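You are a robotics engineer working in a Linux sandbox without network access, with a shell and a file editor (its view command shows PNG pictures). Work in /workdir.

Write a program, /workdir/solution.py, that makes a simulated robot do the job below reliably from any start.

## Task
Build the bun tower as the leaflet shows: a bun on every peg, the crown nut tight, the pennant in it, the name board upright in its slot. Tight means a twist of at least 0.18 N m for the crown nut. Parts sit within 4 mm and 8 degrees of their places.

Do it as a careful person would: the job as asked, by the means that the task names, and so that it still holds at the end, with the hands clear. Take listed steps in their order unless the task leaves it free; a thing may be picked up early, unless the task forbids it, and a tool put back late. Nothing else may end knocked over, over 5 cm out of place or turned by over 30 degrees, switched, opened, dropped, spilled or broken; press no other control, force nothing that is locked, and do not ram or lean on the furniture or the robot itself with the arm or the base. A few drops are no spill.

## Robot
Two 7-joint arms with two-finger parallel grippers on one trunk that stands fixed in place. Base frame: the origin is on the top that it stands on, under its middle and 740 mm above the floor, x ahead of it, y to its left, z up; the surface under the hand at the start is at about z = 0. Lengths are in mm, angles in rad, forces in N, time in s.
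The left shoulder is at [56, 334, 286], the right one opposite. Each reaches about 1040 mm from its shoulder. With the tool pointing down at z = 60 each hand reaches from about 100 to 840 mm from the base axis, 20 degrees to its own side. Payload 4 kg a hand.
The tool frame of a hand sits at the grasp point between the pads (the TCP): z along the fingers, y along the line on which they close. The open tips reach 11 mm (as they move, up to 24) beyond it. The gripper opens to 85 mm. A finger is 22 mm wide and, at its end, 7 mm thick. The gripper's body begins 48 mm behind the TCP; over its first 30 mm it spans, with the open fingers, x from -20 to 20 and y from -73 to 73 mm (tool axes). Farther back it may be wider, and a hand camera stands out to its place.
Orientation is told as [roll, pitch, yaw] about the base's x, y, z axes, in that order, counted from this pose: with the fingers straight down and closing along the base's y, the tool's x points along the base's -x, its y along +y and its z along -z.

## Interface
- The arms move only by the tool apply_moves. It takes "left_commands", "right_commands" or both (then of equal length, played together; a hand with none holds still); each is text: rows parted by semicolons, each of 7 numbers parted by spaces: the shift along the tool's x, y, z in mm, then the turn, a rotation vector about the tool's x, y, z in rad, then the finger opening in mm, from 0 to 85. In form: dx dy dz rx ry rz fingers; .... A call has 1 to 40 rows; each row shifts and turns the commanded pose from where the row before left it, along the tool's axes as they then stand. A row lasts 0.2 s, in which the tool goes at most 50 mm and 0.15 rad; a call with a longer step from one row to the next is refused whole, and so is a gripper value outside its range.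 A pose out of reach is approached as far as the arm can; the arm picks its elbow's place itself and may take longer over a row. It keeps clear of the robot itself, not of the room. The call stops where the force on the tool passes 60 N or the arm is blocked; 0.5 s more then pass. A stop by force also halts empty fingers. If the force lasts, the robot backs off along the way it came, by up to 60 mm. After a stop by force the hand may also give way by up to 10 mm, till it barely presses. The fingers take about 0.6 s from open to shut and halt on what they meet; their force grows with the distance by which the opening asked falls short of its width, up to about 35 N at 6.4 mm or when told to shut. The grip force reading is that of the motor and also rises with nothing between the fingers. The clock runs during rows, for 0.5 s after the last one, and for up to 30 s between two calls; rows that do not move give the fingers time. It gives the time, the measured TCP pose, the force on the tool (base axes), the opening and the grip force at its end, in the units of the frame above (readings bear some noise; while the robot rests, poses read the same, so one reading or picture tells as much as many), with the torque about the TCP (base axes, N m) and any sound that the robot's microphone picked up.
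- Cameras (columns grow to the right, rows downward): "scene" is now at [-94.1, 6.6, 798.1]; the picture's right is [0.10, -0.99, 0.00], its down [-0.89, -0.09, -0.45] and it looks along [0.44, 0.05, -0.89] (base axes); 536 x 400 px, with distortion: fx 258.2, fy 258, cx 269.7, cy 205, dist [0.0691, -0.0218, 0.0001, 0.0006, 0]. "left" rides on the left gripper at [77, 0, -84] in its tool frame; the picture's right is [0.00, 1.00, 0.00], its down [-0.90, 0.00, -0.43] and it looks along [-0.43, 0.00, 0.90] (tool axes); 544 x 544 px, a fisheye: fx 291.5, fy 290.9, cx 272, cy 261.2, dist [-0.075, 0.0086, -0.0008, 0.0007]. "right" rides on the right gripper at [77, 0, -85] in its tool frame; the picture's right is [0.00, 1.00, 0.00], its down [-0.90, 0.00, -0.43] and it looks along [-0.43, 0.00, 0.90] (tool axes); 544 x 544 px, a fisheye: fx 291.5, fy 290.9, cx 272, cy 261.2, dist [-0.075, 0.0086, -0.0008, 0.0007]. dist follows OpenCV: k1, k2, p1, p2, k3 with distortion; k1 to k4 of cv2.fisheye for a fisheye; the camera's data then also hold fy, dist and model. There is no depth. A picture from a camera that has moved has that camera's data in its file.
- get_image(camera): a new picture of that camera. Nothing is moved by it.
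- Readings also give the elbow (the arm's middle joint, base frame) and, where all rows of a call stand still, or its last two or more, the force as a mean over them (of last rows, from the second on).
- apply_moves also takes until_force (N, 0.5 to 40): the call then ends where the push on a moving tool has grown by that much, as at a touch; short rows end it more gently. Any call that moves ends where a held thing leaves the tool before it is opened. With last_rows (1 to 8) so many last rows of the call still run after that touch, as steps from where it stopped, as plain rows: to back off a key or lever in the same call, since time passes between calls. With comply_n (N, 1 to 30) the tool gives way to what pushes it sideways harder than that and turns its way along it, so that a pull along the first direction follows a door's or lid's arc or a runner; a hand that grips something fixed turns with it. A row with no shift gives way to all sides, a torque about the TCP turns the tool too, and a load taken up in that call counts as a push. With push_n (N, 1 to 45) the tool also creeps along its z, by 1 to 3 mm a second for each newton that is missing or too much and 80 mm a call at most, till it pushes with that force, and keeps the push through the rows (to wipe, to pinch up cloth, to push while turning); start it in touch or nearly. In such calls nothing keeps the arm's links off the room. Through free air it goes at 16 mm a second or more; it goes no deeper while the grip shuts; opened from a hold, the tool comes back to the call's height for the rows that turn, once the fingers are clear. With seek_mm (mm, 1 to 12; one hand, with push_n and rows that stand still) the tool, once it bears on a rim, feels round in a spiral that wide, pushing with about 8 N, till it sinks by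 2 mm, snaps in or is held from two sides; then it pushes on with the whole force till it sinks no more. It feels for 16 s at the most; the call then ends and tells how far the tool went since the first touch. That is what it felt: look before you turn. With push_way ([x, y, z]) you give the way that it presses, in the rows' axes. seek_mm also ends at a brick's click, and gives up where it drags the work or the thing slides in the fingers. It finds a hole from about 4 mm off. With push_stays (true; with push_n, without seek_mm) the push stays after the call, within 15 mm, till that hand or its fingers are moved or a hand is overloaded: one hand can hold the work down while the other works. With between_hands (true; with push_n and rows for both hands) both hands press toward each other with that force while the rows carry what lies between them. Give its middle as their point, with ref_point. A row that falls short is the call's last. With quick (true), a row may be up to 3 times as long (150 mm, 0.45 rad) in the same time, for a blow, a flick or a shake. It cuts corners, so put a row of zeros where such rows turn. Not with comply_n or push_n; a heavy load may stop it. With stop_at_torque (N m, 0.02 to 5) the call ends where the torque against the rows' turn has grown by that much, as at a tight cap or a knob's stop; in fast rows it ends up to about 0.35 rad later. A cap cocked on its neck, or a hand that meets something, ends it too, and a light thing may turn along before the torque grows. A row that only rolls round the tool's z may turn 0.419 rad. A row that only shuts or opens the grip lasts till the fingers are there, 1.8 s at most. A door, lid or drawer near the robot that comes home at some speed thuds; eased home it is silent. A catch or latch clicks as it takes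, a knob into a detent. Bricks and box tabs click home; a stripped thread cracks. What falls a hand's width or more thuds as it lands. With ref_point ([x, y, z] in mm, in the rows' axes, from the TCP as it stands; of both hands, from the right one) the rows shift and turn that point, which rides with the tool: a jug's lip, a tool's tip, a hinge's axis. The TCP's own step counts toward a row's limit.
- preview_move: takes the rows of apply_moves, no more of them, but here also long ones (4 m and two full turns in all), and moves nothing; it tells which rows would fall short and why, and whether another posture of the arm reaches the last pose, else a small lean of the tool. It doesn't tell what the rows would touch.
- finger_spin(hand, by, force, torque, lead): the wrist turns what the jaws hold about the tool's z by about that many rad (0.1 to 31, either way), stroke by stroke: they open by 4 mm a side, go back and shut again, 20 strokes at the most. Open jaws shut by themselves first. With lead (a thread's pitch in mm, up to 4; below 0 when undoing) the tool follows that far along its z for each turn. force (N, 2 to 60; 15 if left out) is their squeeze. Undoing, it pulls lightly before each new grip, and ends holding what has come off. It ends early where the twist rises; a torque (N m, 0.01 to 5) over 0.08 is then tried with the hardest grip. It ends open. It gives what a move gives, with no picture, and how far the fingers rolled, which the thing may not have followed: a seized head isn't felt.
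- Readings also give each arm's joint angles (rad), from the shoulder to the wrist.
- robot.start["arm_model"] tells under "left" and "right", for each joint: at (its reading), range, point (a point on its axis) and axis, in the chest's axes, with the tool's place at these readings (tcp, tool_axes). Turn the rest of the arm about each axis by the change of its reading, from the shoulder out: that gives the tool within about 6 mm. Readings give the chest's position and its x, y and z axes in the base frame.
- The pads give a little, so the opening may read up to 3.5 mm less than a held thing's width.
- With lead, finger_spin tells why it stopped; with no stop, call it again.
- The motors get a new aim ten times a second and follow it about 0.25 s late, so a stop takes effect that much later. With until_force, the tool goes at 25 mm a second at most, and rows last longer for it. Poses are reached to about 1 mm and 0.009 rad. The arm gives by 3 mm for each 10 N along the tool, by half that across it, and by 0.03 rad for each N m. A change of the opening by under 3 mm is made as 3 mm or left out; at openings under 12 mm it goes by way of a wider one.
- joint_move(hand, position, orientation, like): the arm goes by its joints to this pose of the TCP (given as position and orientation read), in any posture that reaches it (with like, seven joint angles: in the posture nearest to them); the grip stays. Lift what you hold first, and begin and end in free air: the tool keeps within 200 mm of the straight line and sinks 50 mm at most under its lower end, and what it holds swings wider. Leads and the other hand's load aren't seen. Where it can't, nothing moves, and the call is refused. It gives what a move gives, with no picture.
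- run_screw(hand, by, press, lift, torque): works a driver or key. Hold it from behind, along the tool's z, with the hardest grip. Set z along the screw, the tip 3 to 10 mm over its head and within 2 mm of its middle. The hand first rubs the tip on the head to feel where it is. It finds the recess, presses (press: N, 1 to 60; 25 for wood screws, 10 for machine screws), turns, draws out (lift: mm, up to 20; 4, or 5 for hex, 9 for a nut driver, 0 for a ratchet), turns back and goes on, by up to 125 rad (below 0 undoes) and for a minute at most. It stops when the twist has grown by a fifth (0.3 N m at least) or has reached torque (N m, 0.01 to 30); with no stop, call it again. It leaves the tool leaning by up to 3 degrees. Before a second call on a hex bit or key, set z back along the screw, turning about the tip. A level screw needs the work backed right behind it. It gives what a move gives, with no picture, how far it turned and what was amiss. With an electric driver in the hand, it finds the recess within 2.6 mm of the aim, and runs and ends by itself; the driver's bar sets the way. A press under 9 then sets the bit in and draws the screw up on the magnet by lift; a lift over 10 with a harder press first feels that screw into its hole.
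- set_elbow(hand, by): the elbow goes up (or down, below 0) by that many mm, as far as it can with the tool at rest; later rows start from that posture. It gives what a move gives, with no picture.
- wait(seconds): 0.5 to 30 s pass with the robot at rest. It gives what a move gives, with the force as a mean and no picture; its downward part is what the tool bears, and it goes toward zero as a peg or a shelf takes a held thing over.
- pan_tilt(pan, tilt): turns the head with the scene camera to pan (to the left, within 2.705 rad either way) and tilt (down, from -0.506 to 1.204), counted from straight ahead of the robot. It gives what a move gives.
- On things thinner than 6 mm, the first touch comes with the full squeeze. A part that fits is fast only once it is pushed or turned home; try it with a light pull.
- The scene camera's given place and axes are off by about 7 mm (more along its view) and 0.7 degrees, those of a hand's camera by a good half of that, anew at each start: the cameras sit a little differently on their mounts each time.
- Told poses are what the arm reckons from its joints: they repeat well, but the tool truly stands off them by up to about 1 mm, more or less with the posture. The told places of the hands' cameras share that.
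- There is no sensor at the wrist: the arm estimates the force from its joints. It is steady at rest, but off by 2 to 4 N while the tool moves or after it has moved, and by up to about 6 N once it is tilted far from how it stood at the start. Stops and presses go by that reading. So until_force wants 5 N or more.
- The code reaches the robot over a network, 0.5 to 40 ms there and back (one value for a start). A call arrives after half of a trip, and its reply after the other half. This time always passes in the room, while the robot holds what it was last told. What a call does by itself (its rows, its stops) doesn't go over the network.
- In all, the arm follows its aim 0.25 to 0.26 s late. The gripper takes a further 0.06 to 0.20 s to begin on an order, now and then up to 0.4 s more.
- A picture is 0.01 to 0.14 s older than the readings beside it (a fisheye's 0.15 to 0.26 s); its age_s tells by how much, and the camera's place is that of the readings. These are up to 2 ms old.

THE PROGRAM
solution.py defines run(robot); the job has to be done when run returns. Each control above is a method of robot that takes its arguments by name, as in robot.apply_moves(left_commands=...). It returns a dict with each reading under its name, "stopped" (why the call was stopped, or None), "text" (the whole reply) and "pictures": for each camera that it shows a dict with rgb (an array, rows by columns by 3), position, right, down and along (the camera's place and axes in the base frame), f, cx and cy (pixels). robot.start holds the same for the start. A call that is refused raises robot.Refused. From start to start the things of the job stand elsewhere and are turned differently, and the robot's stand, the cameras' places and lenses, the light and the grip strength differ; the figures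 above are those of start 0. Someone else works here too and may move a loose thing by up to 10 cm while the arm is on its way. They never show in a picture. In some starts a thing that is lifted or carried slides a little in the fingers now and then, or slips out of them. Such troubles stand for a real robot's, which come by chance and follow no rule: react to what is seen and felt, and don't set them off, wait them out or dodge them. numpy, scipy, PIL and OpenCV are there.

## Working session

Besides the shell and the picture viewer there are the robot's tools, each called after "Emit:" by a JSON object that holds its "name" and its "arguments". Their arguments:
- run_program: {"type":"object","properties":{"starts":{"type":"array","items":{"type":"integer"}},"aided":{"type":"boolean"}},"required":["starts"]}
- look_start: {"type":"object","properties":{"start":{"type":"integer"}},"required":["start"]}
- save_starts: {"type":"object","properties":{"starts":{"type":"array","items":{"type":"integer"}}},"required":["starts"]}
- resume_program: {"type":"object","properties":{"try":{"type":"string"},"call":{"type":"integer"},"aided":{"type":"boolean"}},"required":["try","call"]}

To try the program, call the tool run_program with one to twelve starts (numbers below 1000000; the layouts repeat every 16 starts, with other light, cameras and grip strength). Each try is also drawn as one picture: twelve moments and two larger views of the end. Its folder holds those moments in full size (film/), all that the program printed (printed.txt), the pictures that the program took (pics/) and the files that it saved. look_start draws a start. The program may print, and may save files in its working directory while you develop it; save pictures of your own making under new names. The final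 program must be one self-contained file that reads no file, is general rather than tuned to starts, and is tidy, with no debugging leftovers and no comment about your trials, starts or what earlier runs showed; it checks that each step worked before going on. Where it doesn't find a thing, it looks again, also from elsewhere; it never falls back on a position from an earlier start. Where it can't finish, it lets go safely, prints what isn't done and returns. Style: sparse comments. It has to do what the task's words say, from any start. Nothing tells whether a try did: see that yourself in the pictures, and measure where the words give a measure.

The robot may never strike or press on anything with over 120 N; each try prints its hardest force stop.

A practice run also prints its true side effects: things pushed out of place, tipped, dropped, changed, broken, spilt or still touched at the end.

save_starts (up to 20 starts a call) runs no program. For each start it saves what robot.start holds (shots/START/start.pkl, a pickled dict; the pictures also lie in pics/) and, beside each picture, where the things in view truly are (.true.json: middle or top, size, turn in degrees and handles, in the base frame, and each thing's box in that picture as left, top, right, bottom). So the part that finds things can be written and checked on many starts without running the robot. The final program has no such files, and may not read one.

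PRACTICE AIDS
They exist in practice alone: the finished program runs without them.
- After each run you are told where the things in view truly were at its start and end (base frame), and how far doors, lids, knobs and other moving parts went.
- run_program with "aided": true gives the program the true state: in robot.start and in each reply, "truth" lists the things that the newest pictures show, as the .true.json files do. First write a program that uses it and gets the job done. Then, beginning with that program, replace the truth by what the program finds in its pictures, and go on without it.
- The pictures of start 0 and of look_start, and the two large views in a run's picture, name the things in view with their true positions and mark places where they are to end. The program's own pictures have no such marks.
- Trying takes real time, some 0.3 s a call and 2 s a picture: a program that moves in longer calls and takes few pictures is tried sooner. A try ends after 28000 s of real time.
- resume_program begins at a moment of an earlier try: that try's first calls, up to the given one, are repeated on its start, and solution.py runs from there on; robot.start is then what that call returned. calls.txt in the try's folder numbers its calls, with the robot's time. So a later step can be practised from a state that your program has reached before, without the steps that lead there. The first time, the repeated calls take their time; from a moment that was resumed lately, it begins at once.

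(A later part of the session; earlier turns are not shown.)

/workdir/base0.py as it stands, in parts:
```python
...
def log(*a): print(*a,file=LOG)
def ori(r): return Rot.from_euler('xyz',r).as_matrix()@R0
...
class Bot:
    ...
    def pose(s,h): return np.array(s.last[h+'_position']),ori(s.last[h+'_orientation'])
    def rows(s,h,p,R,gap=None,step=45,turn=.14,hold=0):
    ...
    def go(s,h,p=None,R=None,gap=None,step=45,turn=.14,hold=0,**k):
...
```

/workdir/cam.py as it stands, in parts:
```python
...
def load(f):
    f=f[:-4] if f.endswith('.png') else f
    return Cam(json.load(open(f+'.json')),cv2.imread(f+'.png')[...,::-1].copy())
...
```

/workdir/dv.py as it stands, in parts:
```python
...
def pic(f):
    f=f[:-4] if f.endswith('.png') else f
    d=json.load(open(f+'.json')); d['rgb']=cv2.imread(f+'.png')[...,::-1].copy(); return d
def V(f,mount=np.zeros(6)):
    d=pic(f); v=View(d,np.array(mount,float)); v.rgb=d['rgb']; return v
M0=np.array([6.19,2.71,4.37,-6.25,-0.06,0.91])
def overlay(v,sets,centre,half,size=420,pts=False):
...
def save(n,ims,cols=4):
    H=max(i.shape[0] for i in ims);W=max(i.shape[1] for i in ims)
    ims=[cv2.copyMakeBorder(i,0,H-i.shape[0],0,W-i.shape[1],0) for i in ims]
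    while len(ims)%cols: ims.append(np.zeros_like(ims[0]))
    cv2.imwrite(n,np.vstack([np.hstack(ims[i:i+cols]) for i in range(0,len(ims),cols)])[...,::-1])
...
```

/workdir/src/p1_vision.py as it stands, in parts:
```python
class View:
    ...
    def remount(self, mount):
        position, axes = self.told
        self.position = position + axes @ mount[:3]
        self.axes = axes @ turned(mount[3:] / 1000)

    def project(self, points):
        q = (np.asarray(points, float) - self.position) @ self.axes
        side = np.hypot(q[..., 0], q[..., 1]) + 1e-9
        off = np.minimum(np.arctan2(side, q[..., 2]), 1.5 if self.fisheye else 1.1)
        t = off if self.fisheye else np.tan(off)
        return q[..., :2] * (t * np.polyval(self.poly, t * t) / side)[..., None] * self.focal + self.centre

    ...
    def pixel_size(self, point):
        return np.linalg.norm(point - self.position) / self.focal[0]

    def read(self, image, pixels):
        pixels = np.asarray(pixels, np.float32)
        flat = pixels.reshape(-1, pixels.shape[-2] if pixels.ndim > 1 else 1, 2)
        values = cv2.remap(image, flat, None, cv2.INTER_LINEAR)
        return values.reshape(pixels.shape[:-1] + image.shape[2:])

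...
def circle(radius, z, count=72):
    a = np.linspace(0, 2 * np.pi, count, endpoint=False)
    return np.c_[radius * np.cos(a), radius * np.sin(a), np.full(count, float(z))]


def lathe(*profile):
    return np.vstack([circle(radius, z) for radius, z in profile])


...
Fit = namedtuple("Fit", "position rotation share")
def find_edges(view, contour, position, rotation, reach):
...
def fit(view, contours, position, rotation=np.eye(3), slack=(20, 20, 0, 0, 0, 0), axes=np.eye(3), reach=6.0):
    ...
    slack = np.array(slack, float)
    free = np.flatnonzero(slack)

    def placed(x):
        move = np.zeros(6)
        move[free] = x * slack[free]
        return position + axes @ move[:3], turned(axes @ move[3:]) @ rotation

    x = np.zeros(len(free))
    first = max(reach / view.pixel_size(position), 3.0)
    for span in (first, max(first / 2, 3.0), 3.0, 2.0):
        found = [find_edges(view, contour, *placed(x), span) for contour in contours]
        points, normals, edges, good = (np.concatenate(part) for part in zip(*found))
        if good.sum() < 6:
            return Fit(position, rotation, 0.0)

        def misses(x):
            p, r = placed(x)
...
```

View /workdir/v/a.png

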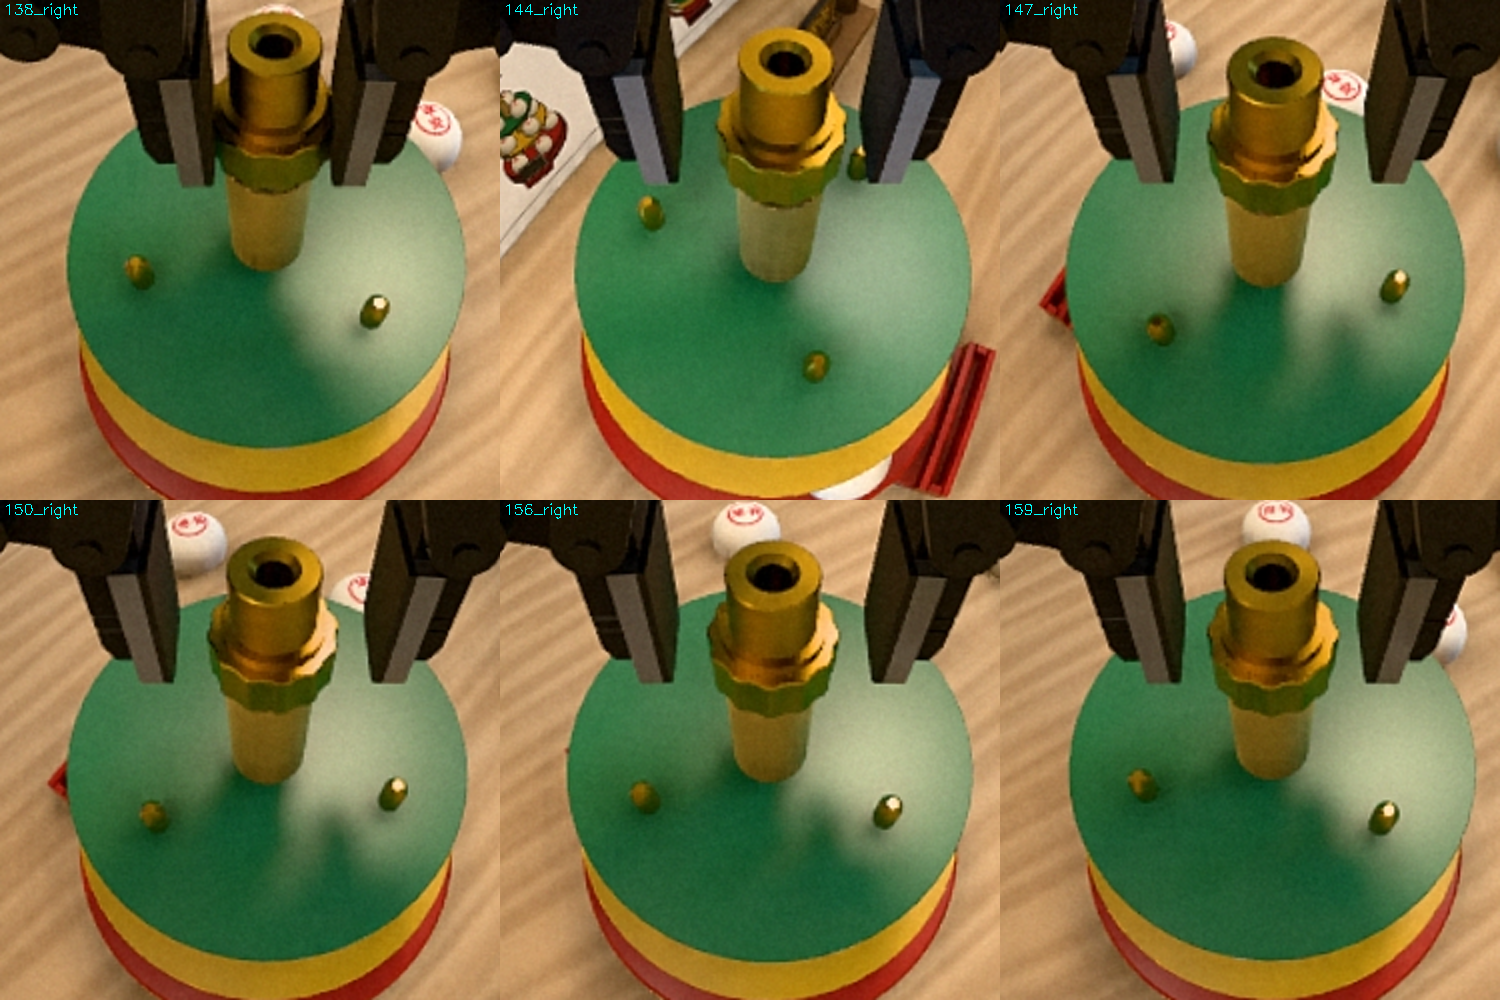

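```bash
cd /workdir && cat > t3.py <<'EOF'
from dv import *
import sys
ims=[]
for f in sys.argv[1:]:
    v=V(f,M0)
    cs=[Contour(lathe((64,0),(64,6)),'green')]
    r=fit(v,cs,np.array([391,-10,122.]),slack=(10,10,0,0,0,0))
    hole=Contour(circle(3.5,0),'dark',least=.05)
    best=None
    for z in np.arange(196,218,2.):
        q=fit(v,[hole],np.array([*r.position[:2],z]),slack=(.5,.5,10,0,0,0),reach=2)
        s=v.at(v.light,circle(2,0,8)+q.position).mean()
        if best is None or s<best[0]: best=(s,q)
    q=best[1]
    print(f[-22:],r.position.round(1),round(r.share,2),q.position.round(1),q.share)
    ims.append(overlay(v,[(circle(9,0),q.position,I),(circle(3.5,0),q.position,I),(circle(14.3,-32),q.position,I),(circle(11,52),r.position,I),(circle(11,6),r.position,I)],q.position-[0,0,25],35))
save('v/a.png',ims)
EOF
python3 t3.py runs/009_start0/pics/12[58]_right.png runs/009_start0/pics/137_right.png runs/010_start0/pics/1{44,47,50,53,56,59}_right.png
cat base0.py > solution.py && cat >> solution.py <<'EOF'
def run(robot):
    b=Bot(robot); h='right'; b.gap[h]=42
    def show(tag,r):
        b.last=r; b.cmd[h]=b.pose(h)
        log(tag,[l.replace('right_','') for l in r['text'].split('\n') if not l.startswith(('left','chest','head','right_joint','right_elbow'))])
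    def mv(rows,**k): show(rows[:30]+str(k),robot.apply_moves(right_commands=rows,**k))
    p=b.cmd[h][0]
    b.go(h,[391.5,-10,p[2]],ori([0,0,2.5])); b.pic(h)
    for i in range(3):
        r=robot.finger_spin(hand=h,by=12,force=30,torque=.25,lead=1.25)
        show('spin',r); b.pic(h)
        if r['stopped']: break
EOF
```

```text
rt0/pics/125_right.png [393.8 -11.2 122. ] 0.68 [394.  -11.3 220.4] 0.4166666666666667
rt0/pics/128_right.png [393.8 -12.9 122. ] 0.62 [394.3 -13.1 210.7] 0.7916666666666666
rt0/pics/137_right.png [390.3  -9.9 122. ] 0.61 [390.5  -9.6 210.2] 0.9166666666666666
rt0/pics/144_right.png [390.7 -10.2 122. ] 0.73 [391.4  -9.9 211.1] 0.875
rt0/pics/147_right.png [390.6  -9.8 122. ] 0.6 [390.8  -9.7 209. ] 0.8333333333333334
rt0/pics/150_right.png [390.9  -9.9 122. ] 0.59 [391.1  -9.7 207.6] 0.8333333333333334
rt0/pics/153_right.png [390.9 -10.3 122. ] 0.59 [391.1 -10.1 206.3] 0.8333333333333334
rt0/pics/156_right.png [391.  -10.3 122. ] 0.6 [391.3 -10.1 205.2] 0.7916666666666666
rt0/pics/159_right.png [390.8 -10.7 122. ] 0.59 [391.1 -10.3 204. ] 0.7916666666666666
```

Emit:
{"name": "resume_program", "arguments": {"try": "010_start0", "call": 129}}

```text
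start 0: the program ran to its end; ended at 330 s after 4 calls; force stops 0; side effects: none; picture: runs/011_start0/film.png
truly, at the start (base frame, mm): bun tower base middle [384.0, -12.0, 92.0], turned -85.0 degrees; wide tower tier middle [315.0, -244.0, 26.0], turned -62.0 degrees; small tower tier middle [580.0, -403.0, 26.0], turned 44.0 degrees; model bun middle [341.0, 328.0, 16.0], turned -162.0 degrees; model bun middle [217.0, 109.0, 16.0], turned -27.0 degrees; model bun middle [265.0, 371.0, 16.0], turned -176.0 degrees; model bun middle [337.0, 140.0, 16.0], turned 77.0 degrees; model bun middle [195.0, 417.0, 16.0], turned 80.0 degrees; model bun middle [455.0, 193.0, 16.0], turned -79.0 degrees; model bun middle [339.0, 252.0, 16.0], turned -21.0 degrees; model bun middle [219.0, 287.0, 16.0], turned -28.0 degrees; model bun middle [216.0, -65.0, 16.0], turned 177.0 degrees; model bun middle [433.0, 272.0, 16.0], turned -22.0 degrees; model bun middle [570.0, 419.0, 16.0], turned 172.0 degrees; model bun middle [536.0, 237.0, 16.0], turned -3.0 degrees; pennant middle [494.0, -254.0, 43.0], turned 4.0 degrees
truly, at the end (base frame, mm): bun tower base middle [381.0, -12.0, 92.0], turned -82.0 degrees; wide tower tier middle [392.0, -11.0, 96.0], turned -59.0 degrees; small tower tier middle [391.0, -10.0, 148.0], turned 48.0 degrees; model bun middle [341.0, 328.0, 16.0], turned -162.0 degrees; model bun middle [217.0, 109.0, 16.0], turned -27.0 degrees; model bun middle [265.0, 371.0, 16.0], turned -176.0 degrees; model bun middle [337.0, 140.0, 16.0], turned 77.0 degrees; model bun middle [195.0, 417.0, 16.0], turned 80.0 degrees; model bun middle [455.0, 193.0, 16.0], turned -79.0 degrees; model bun middle [339.0, 252.0, 16.0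], turned -21.0 degrees; model bun middle [219.0, 287.0, 16.0], turned -28.0 degrees; model bun middle [335.0, 20.0, 40.0], turned 153.0 degrees; model bun middle [433.0, 272.0, 16.0], turned -22.0 degrees; model bun middle [570.0, 419.0, 16.0], turned 172.0 degrees; model bun middle [536.0, 237.0, 16.0], turned -3.0 degrees; pennant middle [494.0, -254.0, 43.0], turned 4.0 degrees
```

```bash
cd /workdir && cat runs/011_start0/log.txt | cut -c1-900; ls runs/011_start0/pics
```

```text
r [391.5 -10.  203.1] err [-0.1 -0.3 -0.3] [-2  1  1] F [0.2, -0.4, 1.1] g 42.6 0.0  M [0.05, 0.08, -0.02] t 301.0 1.1
spin ['t: 330.1', 'position: [391.9, -10.1, 202.6]', 'orientation: [0.005, -0.002, 2.669]', 'force: [1.1, -2.4, 0.9]', 'mean force: [1.12, -2.3, 1.08]', 'moment: [0.22, 0.21, -0.1]', 'finger_gap: 39.1', 'finger_force: 0.0', 'fingers rolled: 3.648', 'strokes: 4', 'stopped: the twist at the wrist rose to the torque asked for']
161_right.json
161_right.png
163_right.json
163_right.png
166_right.json
166_right.png
```

View /workdir/v/a.png

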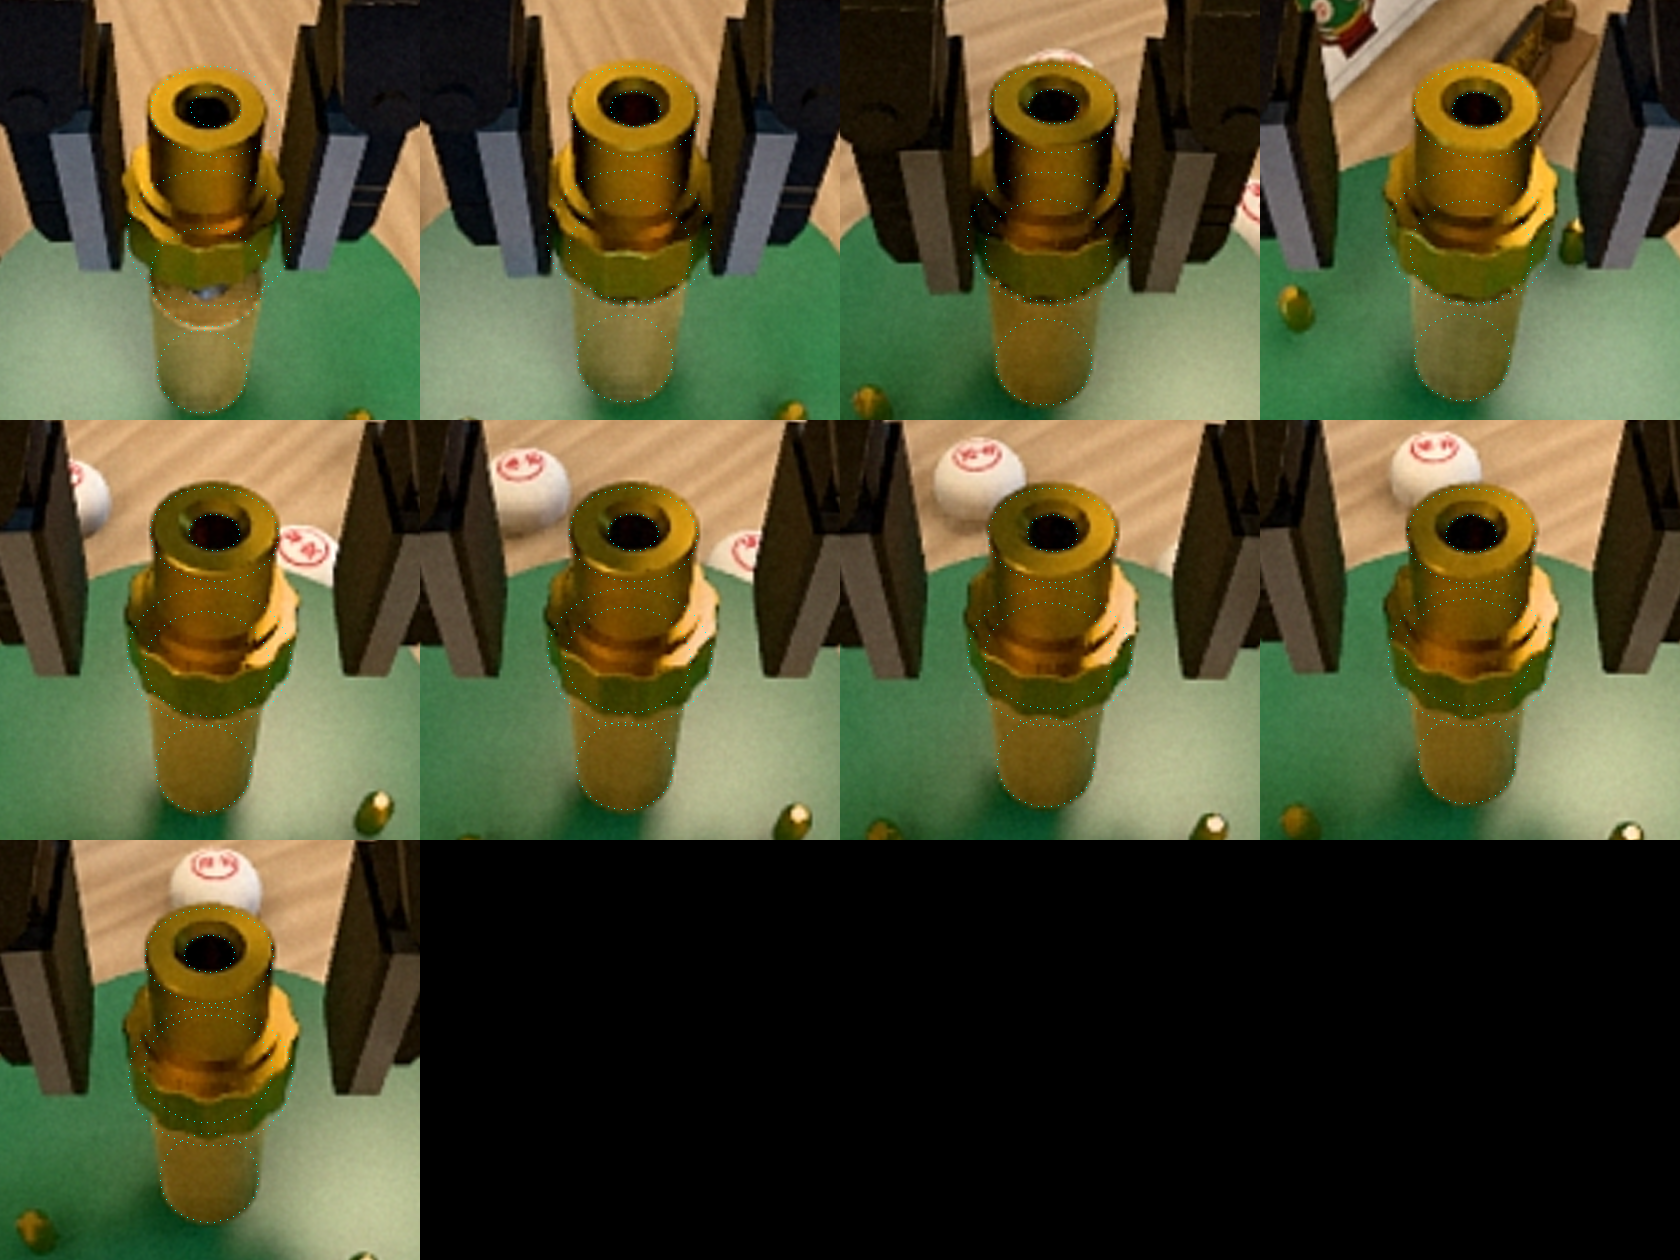

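```bash
cd /workdir
tail -2 runs/011_start0/calls.txt
cat base0.py > solution.py && cat >> solution.py <<'EOF'
def run(robot):
    b=Bot(robot); h='right'; b.gap[h]=42
    def show(tag,r):
        b.last=r; b.cmd[h]=b.pose(h)
        log(tag,[l.replace('right_','') for l in r['text'].split('\n') if not l.startswith(('left','chest','head','right_joint','right_elbow'))])
    for tq in (.25,.3,.35,.42,.5,.7):
        r=robot.finger_spin(hand=h,by=1,force=30,torque=tq,lead=1.25)
        show('spin %s'%tq,r); r=robot.get_image(camera='scene')
        log([t for t in r['truth'] if 'tower' in t['name']] if isinstance(r['truth'],list) else r['truth'])
EOF
```

```text
132 330.1 s finger_spin
133 330.1 s get_image
```

Emit:
{"name": "resume_program", "arguments": {"try": "011_start0", "call": 133, "aided": true}}

```text
start 0: the program ran to its end; ended at 390 s after 12 calls; force stops 0; side effects: none; picture: runs/012_start0/film.png
truly, at the start (base frame, mm): bun tower base middle [384.0, -12.0, 92.0], turned -85.0 degrees; wide tower tier middle [315.0, -244.0, 26.0], turned -62.0 degrees; small tower tier middle [580.0, -403.0, 26.0], turned 44.0 degrees; model bun middle [341.0, 328.0, 16.0], turned -162.0 degrees; model bun middle [217.0, 109.0, 16.0], turned -27.0 degrees; model bun middle [265.0, 371.0, 16.0], turned -176.0 degrees; model bun middle [337.0, 140.0, 16.0], turned 77.0 degrees; model bun middle [195.0, 417.0, 16.0], turned 80.0 degrees; model bun middle [455.0, 193.0, 16.0], turned -79.0 degrees; model bun middle [339.0, 252.0, 16.0], turned -21.0 degrees; model bun middle [219.0, 287.0, 16.0], turned -28.0 degrees; model bun middle [216.0, -65.0, 16.0], turned 177.0 degrees; model bun middle [433.0, 272.0, 16.0], turned -22.0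 degrees; model bun middle [570.0, 419.0, 16.0], turned 172.0 degrees; model bun middle [536.0, 237.0, 16.0], turned -3.0 degrees; pennant middle [494.0, -254.0, 43.0], turned 4.0 degrees
truly, at the end (base frame, mm): bun tower base middle [380.0, -9.0, 92.0], turned -104.0 degrees; wide tower tier middle [390.0, -12.0, 96.0], turned -81.0 degrees; small tower tier middle [390.0, -11.0, 148.0], turned 25.0 degrees; model bun middle [341.0, 328.0, 16.0], turned -162.0 degrees; model bun middle [217.0, 109.0, 16.0], turned -27.0 degrees; model bun middle [265.0, 371.0, 16.0], turned -176.0 degrees; model bun middle [337.0, 140.0, 16.0], turned 77.0 degrees; model bun middle [195.0, 417.0, 16.0], turned 80.0 degrees; model bun middle [455.0, 193.0, 16.0], turned -79.0 degrees; model bun middle [339.0, 252.0, 16.0], turned -21.0 degrees; model bun middle [219.0, 287.0, 16.0], turned -28.0 degrees; model bun middle [349.0, 38.0, 40.0], turned 131.0 degrees; model bun middle [433.0, 272.0, 16.0], turned -22.0 degrees; model bun middle [570.0, 419.0, 16.0], turned 172.0 degrees; model bun middle [536.0, 237.0, 16.0], turned -3.0 degrees; pennant middle [494.0, -254.0, 43.0], turned 4.0 degrees
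```

```bash
cd /workdir && cat runs/012_start0/log.txt | cut -c1-700
```

```text
spin 0.25 ['t: 341.5', 'position: [392.0, -10.3, 202.6]', 'orientation: [0.002, -0.003, 2.637]', 'force: [0.2, -1.4, 0.2]', 'mean force: [0.43, -1.33, 0.24]', 'moment: [0.21, 0.13, -0.04]', 'finger_gap: 39.1', 'finger_force: 0.1', 'fingers rolled: 0.017', 'strokes: 2', 'stopped: the twist at the wrist rose to the torque asked for']
[{'name': 'bun tower base', 'centre': [381.0, -12.0, 92.0], 'size': [184.0, 205.0, 184.0], 'yaw': -82.0, 'tilt': 0, 'foot_top_z': [0.0, 184.0]}, {'name': 'wide tower tier', 'centre': [392.0, -11.0, 96.0], 'size': [152.0, 152.0, 52.0], 'yaw': -59.0, 'tilt': 0, 'foot_top_z': [70.0, 122.0]}, {'name': 'small tower tier', 'centre': [391.0, -10.0, 148.0], 'size': [128.0, 128.0, 52.0], 'yaw': 48.0, 'tilt': 0, 'foot_top_z': [122.0, 174.0]}]
spin 0.3 ['t: 353.1', 'position: [391.9, -10.3, 202.3]', 'orientation: [0.002, -0.004, 2.622]', 'force: [0.8, -0.5, 0.1]', 'mean force: [0.99, -0.53, 0.11]', 'moment: [-0.02, 0.06, -0.05]', 'finger_gap: 39.1', 'finger_force: 0.1', 'fingers rolled: 0.017', 'strokes: 2', 'stopped: the twist at the wrist rose to the torque asked for']
[{'name': 'bun tower base', 'centre': [381.0, -12.0, 92.0], 'size': [184.0, 205.0, 184.0], 'yaw': -82.0, 'tilt': 0, 'foot_top_z': [0.0, 184.0]}, {'name': 'wide tower tier', 'centre': [392.0, -11.0, 96.0], 'size': [152.0, 152.0, 52.0], 'yaw': -59.0, 'tilt': 0, 'foot_top_z': [70.0, 122.0]}, {'name': 'small tower tier', 'centre': [391.0, -10.0, 148.0], 'size': [128.0, 128.0, 52.0], 'yaw': 48.0, 'tilt': 0, 'foot_top_z': [122.0, 174.0]}]
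spin 0.35 ['t: 364.8', 'position: [391.5, -10.0, 201.9]', 'orientation: [0.002, -0.002, 2.602]', 'force: [1.1, -2.0, 0.2]', 'mean force: [1.1, -1.96, 0.18]', 'moment: [0.19, 0.22, -0.1]', 'finger_gap: 39.1', 'finger_force: 0.1', 'fingers rolled: 0.017', 'strokes: 2', 'stopped: the twist at the wrist rose to the torque asked for']
[{'name': 'bun tower base', 'centre': [381.0, -12.0, 92.0], 'size': [184.0, 205.0, 184.0], 'yaw': -82.0, 'tilt': 0, 'foot_top_z': [0.0, 184.0]}, {'name': 'wide tower tier', 'centre': [392.0, -11.0, 96.0], 'size': [152.0, 152.0, 52.0], 'yaw': -59.0, 'tilt': 0, 'foot_top_z': [70.0, 122.0]}, {'name': 'small tower tier', 'centre': [391.0, -10.0, 148.0], 'size': [128.0, 128.0, 52.0], 'yaw': 48.0, 'tilt': 0, 'foot_top_z': [122.0, 174.0]}]
spin 0.42 ['t: 376.5', 'position: [391.1, -9.8, 201.7]', 'orientation: [0.002, -0.002, 2.583]', 'force: [1.1, 0.1, 0.1]', 'mean force: [1.23, 0.21, 0.05]', 'moment: [-0.01, 0.18, 0.0]', 'finger_gap: 39.1', 'finger_force: 0.1', 'fingers rolled: 0.017', 'strokes: 2', 'stopped: the twist at the wrist rose to the torque asked for']
[{'name': 'bun tower base', 'centre': [381.0, -12.0, 92.0], 'size': [184.0, 205.0, 184.0], 'yaw': -82.0, 'tilt': 0, 'foot_top_z': [0.0, 184.0]}, {'name': 'wide tower tier', 'centre': [392.0, -11.0, 96.0], 'size': [152.0, 152.0, 52.0], 'yaw': -59.0, 'tilt': 0, 'foot_top_z': [70.0, 122.0]}, {'name': 'small tower tier', 'centre': [391.0, -11.0, 148.0], 'size': [128.0, 128.0, 52.0], 'yaw': 48.0, 'tilt': 0, 'foot_top_z': [122.0, 174.0]}]
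spin 0.5 ['t: 383.4', 'position: [391.3, -9.6, 201.7]', 'orientation: [0.002, 0.0, 1.579]', 'force: [1.3, -2.2, 0.4]', 'mean force: [1.25, -2.29, 0.57]', 'moment: [0.21, 0.09, -0.12]', 'finger_gap: 39.1', 'finger_force: 0.1', 'fingers rolled: 0.995', 'strokes: 1']
[{'name': 'bun tower base', 'centre': [381.0, -11.0, 92.0], 'size': [184.0, 205.0, 184.0], 'yaw': -92.0, 'tilt': 0, 'foot_top_z': [0.0, 184.0]}, {'name': 'wide tower tier', 'centre': [391.0, -11.0, 96.0], 'size': [152.0, 152.0, 52.0], 'yaw': -70.0, 'tilt': 0, 'foot_top_z': [70.0, 122.0]}, {'name': 'small tower tier', 'centre': [391.0, -11.0, 148.0], 'size': [128.0, 128.0, 52.0], 'yaw': 37.0, 'tilt': 0, 'foot_top_z': [122.0, 174.0]}]
spin 0.7 ['t: 389.7', 'position: [391.3, -10.9, 201.8]', 'orientation: [0.0, 0.003, 0.59]', 'force: [-0.2, -1.3, -0.7]', 'mean force: [-0.13, -1.44, -0.69]', 'moment: [0.17, -0.02, 0.01]', 'finger_gap: 39.5', 'finger_force: 0.0', 'fingers rolled: 0.995', 'strokes: 1']
[{'name': 'bun tower base', 'centre': [380.0, -9.0, 92.0], 'size': [184.0, 205.0, 184.0], 'yaw': -104.0, 'tilt': 0, 'foot_top_z': [0.0, 184.0]}, {'name': 'wide tower tier', 'centre': [390.0, -12.0, 96.0], 'size': [152.0, 152.0, 52.0], 'yaw': -81.0, 'tilt': 0, 'foot_top_z': [70.0, 122.0]}, {'name': 'small tower tier', 'centre': [390.0, -11.0, 148.0], 'size': [128.0, 128.0, 52.0], 'yaw': 25.0, 'tilt': 0, 'foot_top_z': [122.0, 174.0]}]
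```

```bash
cd /workdir
cat > t4.py <<'EOF'
from dv import *
best=[]
for f in sorted(glob.glob('runs/00[34]_start0/pics/*right.png')):
    v=V(f,M0); p=np.array([470,-205,30.]); u=v.project(p)
    if np.all(abs(u-272)<215): best.append((np.linalg.norm(v.position-p),f))
best.sort()
print([(round(d),f[5:8],f[-13:-10]) for d,f in best[:12]])
save('v/a.png',[overlay(V(f,M0),[],np.array([470,-210,30.]),85,size=520) for d,f in best[:6]],3)
best=[]
for f in sorted(glob.glob('runs/00[34]_start0/pics/*right.png')):
    v=V(f,M0); p=np.array([570,-100,60.]); u=v.project(p)
    if np.all(abs(u-272)<215): best.append((np.linalg.norm(v.position-p),f))
best.sort()
print([(round(d),f[5:8],f[-13:-10]) for d,f in best[:12]])
EOF
python3 t4.py; ls v
```

```text
[(181, '004', '058'), (187, '003', '018'), (189, '004', '063'), (253, '004', '053'), (290, '004', '068'), (297, '003', '016'), (327, '004', '040'), (343, '004', '049'), (356, '004', '044'), (364, '004', '018'), (379, '003', '002'), (381, '003', '013')]
[(160, '004', '003'), (163, '004', '008'), (215, '004', '063'), (238, '003', '018'), (240, '003', '009'), (250, '003', '006'), (269, '003', '011'), (270, '004', '058'), (278, '003', '004'), (311, '004', '022'), (331, '004', '044'), (350, '004', '040')]
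a.png
b.png
sc0.png
sc1.png
```

View /workdir/v/a.png

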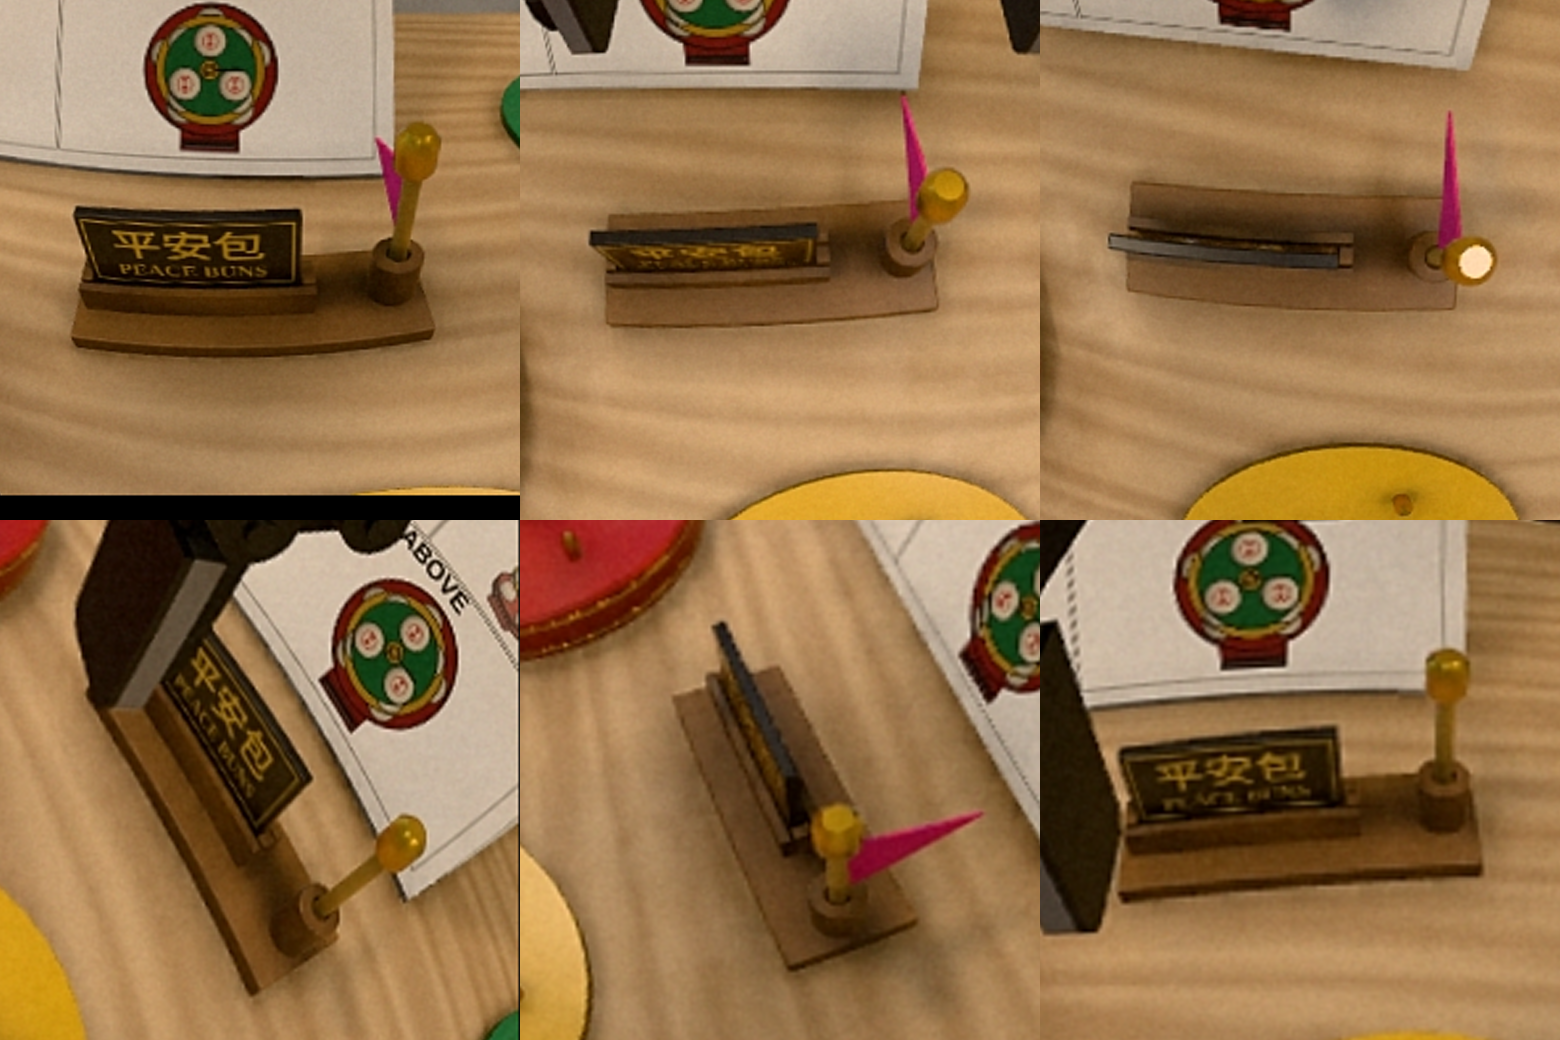

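```bash
cd /workdir && cat > t5.py <<'EOF'
from dv import *
T=json.load(open('shots/0/pics/000_scene.true.json'))['things']
B=np.array([t['centre'] for t in T if 'bun' in t['name'] and 'model' in t['name']]); B[:,2]=0
ring=Contour(circle(11.5,28.5),'red','line',.08)
fs=sorted(glob.glob('runs/00[34]_start0/pics/*right.png'))
obs=[];views=[]
for f in fs:
    v=V(f,M0); n=0
    for i,b in enumerate(B):
        u=v.project(b+[0,0,28.5])
        if np.any(abs(u-272)>250) or v.pixel_size(b)>2: continue
        r=fit(v,[ring],b,slack=(8,8,0,0,0,0),reach=4)
        if r.share>.75: obs.append((len(views),i,v.project(r.position+[0,0,28.5]))); n+=1
    views.append(v)
print(len(obs),len(views))
def res(x,per=False):
    out=[]
    for v in views: v.remount(x[:6])
    P=B+np.c_[x[7:].reshape(-1,2),np.full(len(B),x[6])]
    out=np.array([views[k].project(P[i])-u for k,i,u in obs])
    if per: return out
    return np.r_[out.ravel()/.4,x[7:]/1.0]
x=np.r_[M0,28.5,np.zeros(2*len(B))]
s=least_squares(res,x,loss='cauchy')
print(s.x[:7].round(2)); print(s.x[7:].reshape(-1,2).round(1).T)
r=res(s.x,True); print('rms',np.sqrt((r**2).mean()), np.median(abs(r)))
print(np.sqrt(np.diag(np.linalg.inv(s.jac.T@s.jac)))[:7].round(2))
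for k in sorted(set(o[0] for o in obs)):
    m=[j for j,o in enumerate(obs) if o[0]==k]
    print(fs[k][5:8],fs[k][-13:-10],views[k].position.round(),len(m),r[m].mean(0).round(2),r[m].std(0).round(2))
EOF
python3 t5.py
```

```text
0 29
[ 6.19  2.71  4.37 -6.25 -0.06  0.91 28.5 ]
[[0. 0. 0. 0. 0. 0. 0. 0. 0. 0. 0. 0.]
 [0. 0. 0. 0. 0. 0. 0. 0. 0. 0. 0. 0.]]
rms nan nan/workdir/t5.py:26: RuntimeWarning: Mean of empty slice.
  r=res(s.x,True); print('rms',np.sqrt((r**2).mean()), np.median(abs(r)))
numpy/_core/_methods.py:144: RuntimeWarning: invalid value encountered in scalar divide
  ret = ret.dtype.type(ret / rcount)
numpy/_core/fromnumeric.py:3860: RuntimeWarning: Mean of empty slice.
  return _methods._mean(a, axis=axis, dtype=dtype,
Traceback (most recent call last):
  File "/workdir/t5.py", line 27, in <module>
    print(np.sqrt(np.diag(np.linalg.inv(s.jac.T@s.jac)))[:7].round(2))
                          ~~~~~~~~~~~~~^^^^^^^^^^^^^^^
numpy.linalg.LinAlgError: Singular matrix
```

```bash
cd /workdir && cat > t6.py <<'EOF'
from dv import *
T=json.load(open('shots/0/pics/000_scene.true.json'))['things']
B=np.array([t['centre'] for t in T if 'bun' in t['name'] and 'model' in t['name']]); B[:,2]=0
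print(B[:,:2].tolist())
ring=Contour(circle(11.5,28.5),'red','line',.04)
fs=sorted(glob.glob('runs/00[3-7]_start0/pics/*right.png'))
c=[]
for f in fs[:45]:
    v=V(f,M0)
    for i,b in enumerate(B):
        u=v.project(b+[0,0,28.5])
        if np.any(abs(u-272)>250): continue
        c.append((v.pixel_size(b),f,b))
c.sort(key=lambda a:a[0]); ims=[]
for px,f,b in c[:90:6]:
    v=V(f,M0); r=fit(v,[ring],b,slack=(8,8,0,0,0,0),reach=4)
    print(round(px,2),f[5:8],f[-13:-10],(r.position-b).round(1),r.share)
    ims.append(overlay(v,[(ring.points,r.position,I)],b+[0,0,20],32,300))
save('v/a.png',ims,5)
EOF
python3 t6.py
```

```text
[[341.0, 328.0], [217.0, 109.0], [265.0, 371.0], [337.0, 140.0], [195.0, 417.0], [455.0, 193.0], [339.0, 252.0], [219.0, 287.0], [216.0, -65.0], [433.0, 272.0], [570.0, 419.0], [536.0, 237.0]]
0.62 005 042 [-0. -0.  0.] 0.42
0.77 005 027 [0.3 0.2 0. ] 0.5555555555555556
1.01 005 040 [0.  2.2 0. ] 0.5384615384615384
1.11 005 042 [-1.  -0.1  0. ] 0.25
1.16 004 022 [-0.8  0.6  0. ] 0.625
1.22 004 018 [0.4 1.1 0. ] 0.6666666666666666
1.25 004 030 [-0.8  0.7  0. ] 0.6666666666666666
1.32 004 040 [-2.4 -2.6  0. ] 0.5
1.38 005 000 [-0.9 -1.3  0. ] 0.7916666666666666
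1.41 005 027 [-1.3  1.   0. ] 0.375
1.47 004 027 [-0.5 -0.3  0. ] 0.5416666666666666
1.49 004 000 [-0.2  0.4  0. ] 0.75
1.51 003 013 [-1.7  0.8  0. ] 0.4166666666666667
1.52 004 022 [0.3 1.8 0. ] 0.4166666666666667
1.55 004 030 [-0.6  0.5  0. ] 0.4583333333333333
```

View /workdir/v/a.png

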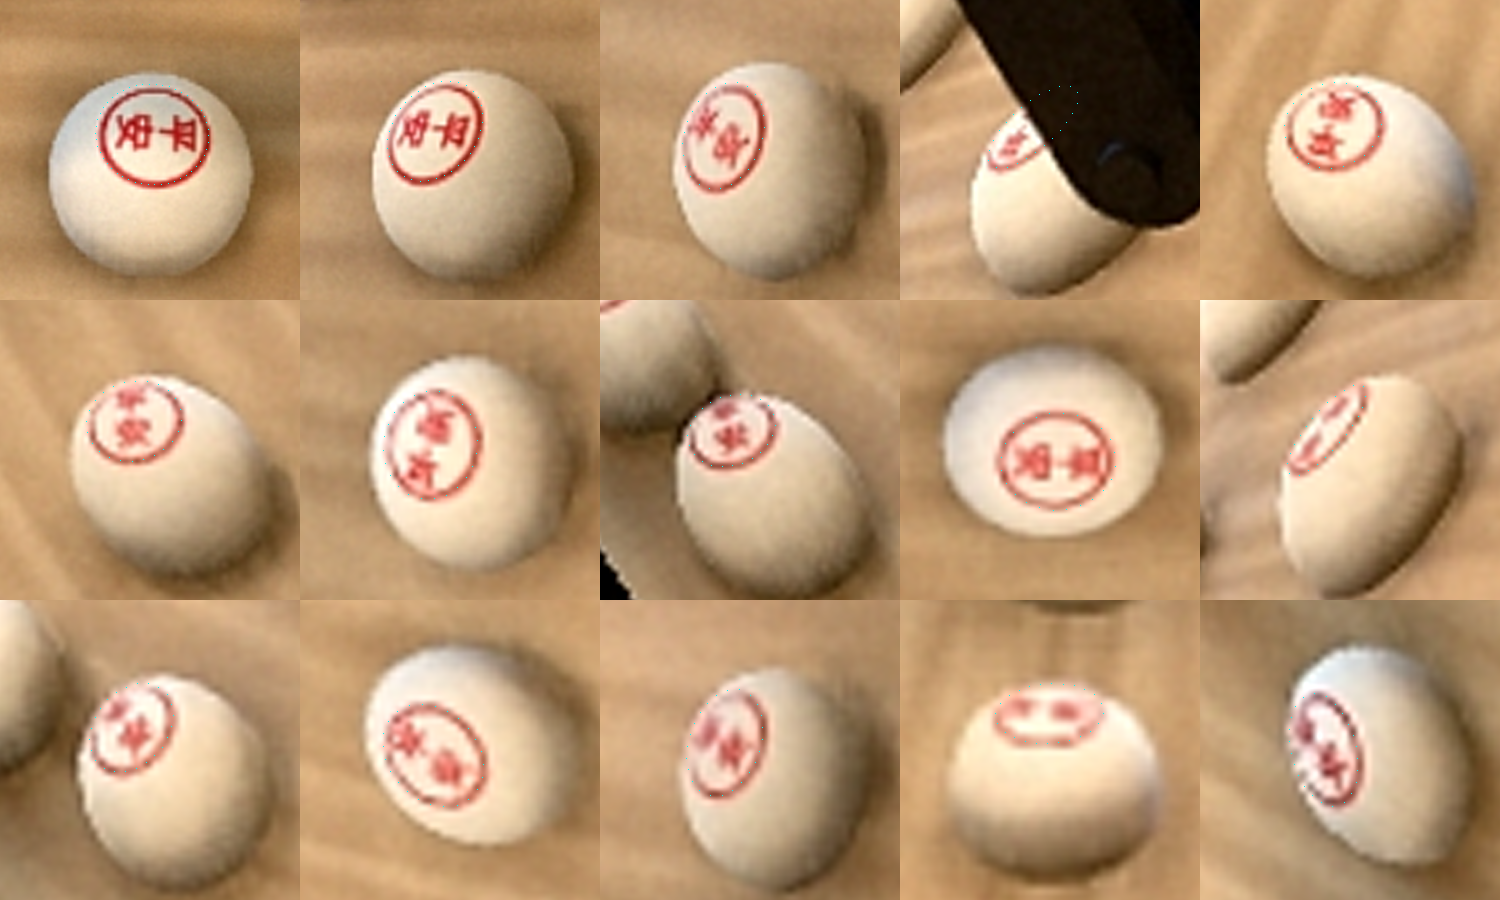

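```bash
cd /workdir && cat > t6.py <<'EOF'
from dv import *
for f,b in (('005_start0/pics/042_right',[217,109,0]),('005_start0/pics/042_right',[216,-65,0]),('005_start0/pics/027_right',[216,-65,0]),('006_start0/pics/028_right',[216,-65,0]),('004_start0/pics/022_right',[337,140,0])):
    v=V('runs/'+f,M0); b=np.array(b,float)
    out=[]
    for r0 in (10.2,10.6,11,11.4,11.8):
        ring=Contour(circle(r0,28.5),'red','line',.04)
        r=fit(v,[ring],b,slack=(8,8,0,0,0,0),reach=4)
        p,n,e,g=find_edges(v,ring,r.position,I,2.)
        d=np.linalg.norm(v.hit(e,28.5)-r.position-[0,0,28.5],axis=1)
        out.append((round(r.share,2),round(g.mean(),2),round(np.median(d),2),round(d.std(),2)))
    print(round(v.pixel_size(b),2),np.array(out).tolist())
EOF
python3 t6.py
```

```text
0.85 [[0.69, 0.81, 10.28, 1.52], [0.7, 0.85, 10.6, 1.46], [0.71, 0.86, 10.68, 1.55], [0.59, 0.79, 10.9, 1.74], [0.47, 0.87, 10.94, 1.86]]
0.62 [[0.51, 1.0, 10.63, 0.43], [1.0, 1.0, 10.69, 0.05], [0.92, 1.0, 10.75, 0.24], [0.46, 1.0, 10.69, 0.58], [0.37, 1.0, 10.64, 0.86]]
0.77 [[0.62, 0.97, 10.46, 1.15], [0.85, 0.88, 10.74, 0.64], [0.85, 0.85, 10.8, 0.61], [0.57, 0.86, 11.05, 1.33], [0.43, 0.84, 11.17, 1.49]]
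0.45 [[0.43, 1.0, 10.76, 0.5], [1.0, 1.0, 10.8, 0.15], [1.0, 1.0, 10.81, 0.16], [0.4, 1.0, 10.83, 0.5], [0.33, 0.86, 11.34, 0.96]]
1.52 [[0.5, 0.88, 9.51, 3.09], [0.5, 0.88, 9.85, 3.27], [0.46, 0.88, 10.28, 3.39], [0.42, 0.79, 10.85, 3.54], [0.46, 0.67, 11.76, 3.4]]
```

```bash
cd /workdir && python3 - <<'EOF'
s=open('src/p1_vision.py').read()
old=s[s.index("    x = np.zeros(len(free))\n    first"):]
new='''    x = np.zeros(len(free) + 1)
    first = max(reach / view.pixel_size(position), 2.0)
    for span in (first, max(first / 2, 2.0), 2.0, 2.0):
        found = [find_edges(view, contour, *placed(x), span) for contour in contours]
        points, normals, edges, good = (np.concatenate(part) for part in zip(*found))
        if good.sum() < 6:
            return Fit(position, rotation, 0.0)

        def misses(x):
            p, r = placed(x)
            blur = 0.3 * x[-1]
            return ((view.project(points @ r.T + p) - edges) * normals).sum(axis=1) + blur

        miss = misses(x)
        slope = np.stack([(misses(x + 1e-3 * step) - miss) * 1e3 for step in np.eye(len(x))], 1)
        step = np.zeros(len(x))
        for scale in np.geomspace(span, max(span / 5, 0.7), 8):
            weight = good / (1 + ((miss + slope @ step) / scale) ** 2) ** 2
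            step = -np.linalg.solve(slope.T * weight @ slope + np.eye(len(x)), slope.T * weight @ miss + x)
        x = x + step
    return Fit(*placed(x), float(np.mean(good & (abs(misses(x)) < 1.0))))
'''
s=s.replace(old,new).replace("move[free] = x * slack[free]","move[free] = x[:-1] * slack[free]")
open('src/p1_vision.py','w').write(s)
EOF
sed -i 's/circle(11.5,28.5),.red.,.line.,.08/circle(10.75,28.5),"red","line",.04/; s/00\[34\]_start0/00[345]_start0/; s/reach=4/reach=2.5/' t5.py && python3 t5.py
```

```text
28 40
[ 5.72  3.42  4.64 -4.85  2.72  0.15 28.93]
[[ 0.  -0.4 -0.  -0.8 -0.  -0.   0.   0.  -0.3  0.   0.   0. ]
 [ 0.  -0.2 -0.   0.1 -0.  -0.   0.   0.  -0.4  0.   0.   0. ]]
rms 0.5879474468272509 0.11862808420755755
[0.4  0.51 0.58 1.65 1.8  1.06 0.57]
003 000 [299. -55. 395.] 2 [-0.02  0.04] [0.02 0.04]
003 013 [328.  -8. 322.] 3 [-1.32  1.27] [0.29 0.38]
003 016 [ 267. -241.  244.] 1 [0.41 0.09] [0. 0.]
004 000 [299. -55. 395.] 2 [-0.02  0.04] [0.02 0.04]
004 013 [155.  -8. 249.] 1 [-0.11  0.04] [0. 0.]
004 027 [228. -43. 290.] 1 [0.03 0.01] [0. 0.]
004 030 [284. -21. 323.] 3 [ 0.12 -0.2 ] [0.13 0.06]
004 044 [380. -16. 318.] 1 [-0.01  0.1 ] [0. 0.]
004 049 [ 233. -239.  275.] 1 [ 0.12 -0.12] [0. 0.]
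004 088 [ 115. -153.  267.] 1 [-0.03 -0.15] [0. 0.]
005 000 [299. -55. 395.] 2 [-0.02  0.04] [0.02 0.04]
005 020 [ 129. -165.  154.] 1 [ 0.13 -0.35] [0. 0.]
005 023 [ 130. -163.  183.] 1 [-0.19  0.12] [0. 0.]
005 027 [ 130. -163.  183.] 1 [-0.28  0.13] [0. 0.]
005 031 [ 130. -163.  183.] 1 [ 0.02 -0.12] [0. 0.]
005 035 [ 130. -163.  183.] 1 [-0.02 -0.1 ] [0. 0.]
005 040 [147. -57. 232.] 1 [-2.39  0.17] [0. 0.]
005 042 [147. -58. 168.] 1 [0.22 0.3 ] [0. 0.]
005 049 [147. -58. 168.] 1 [-0.21 -0.08] [0. 0.]
005 052 [147. -58. 263.] 2 [ 0.91 -0.1 ] [0.34 0.02]
```

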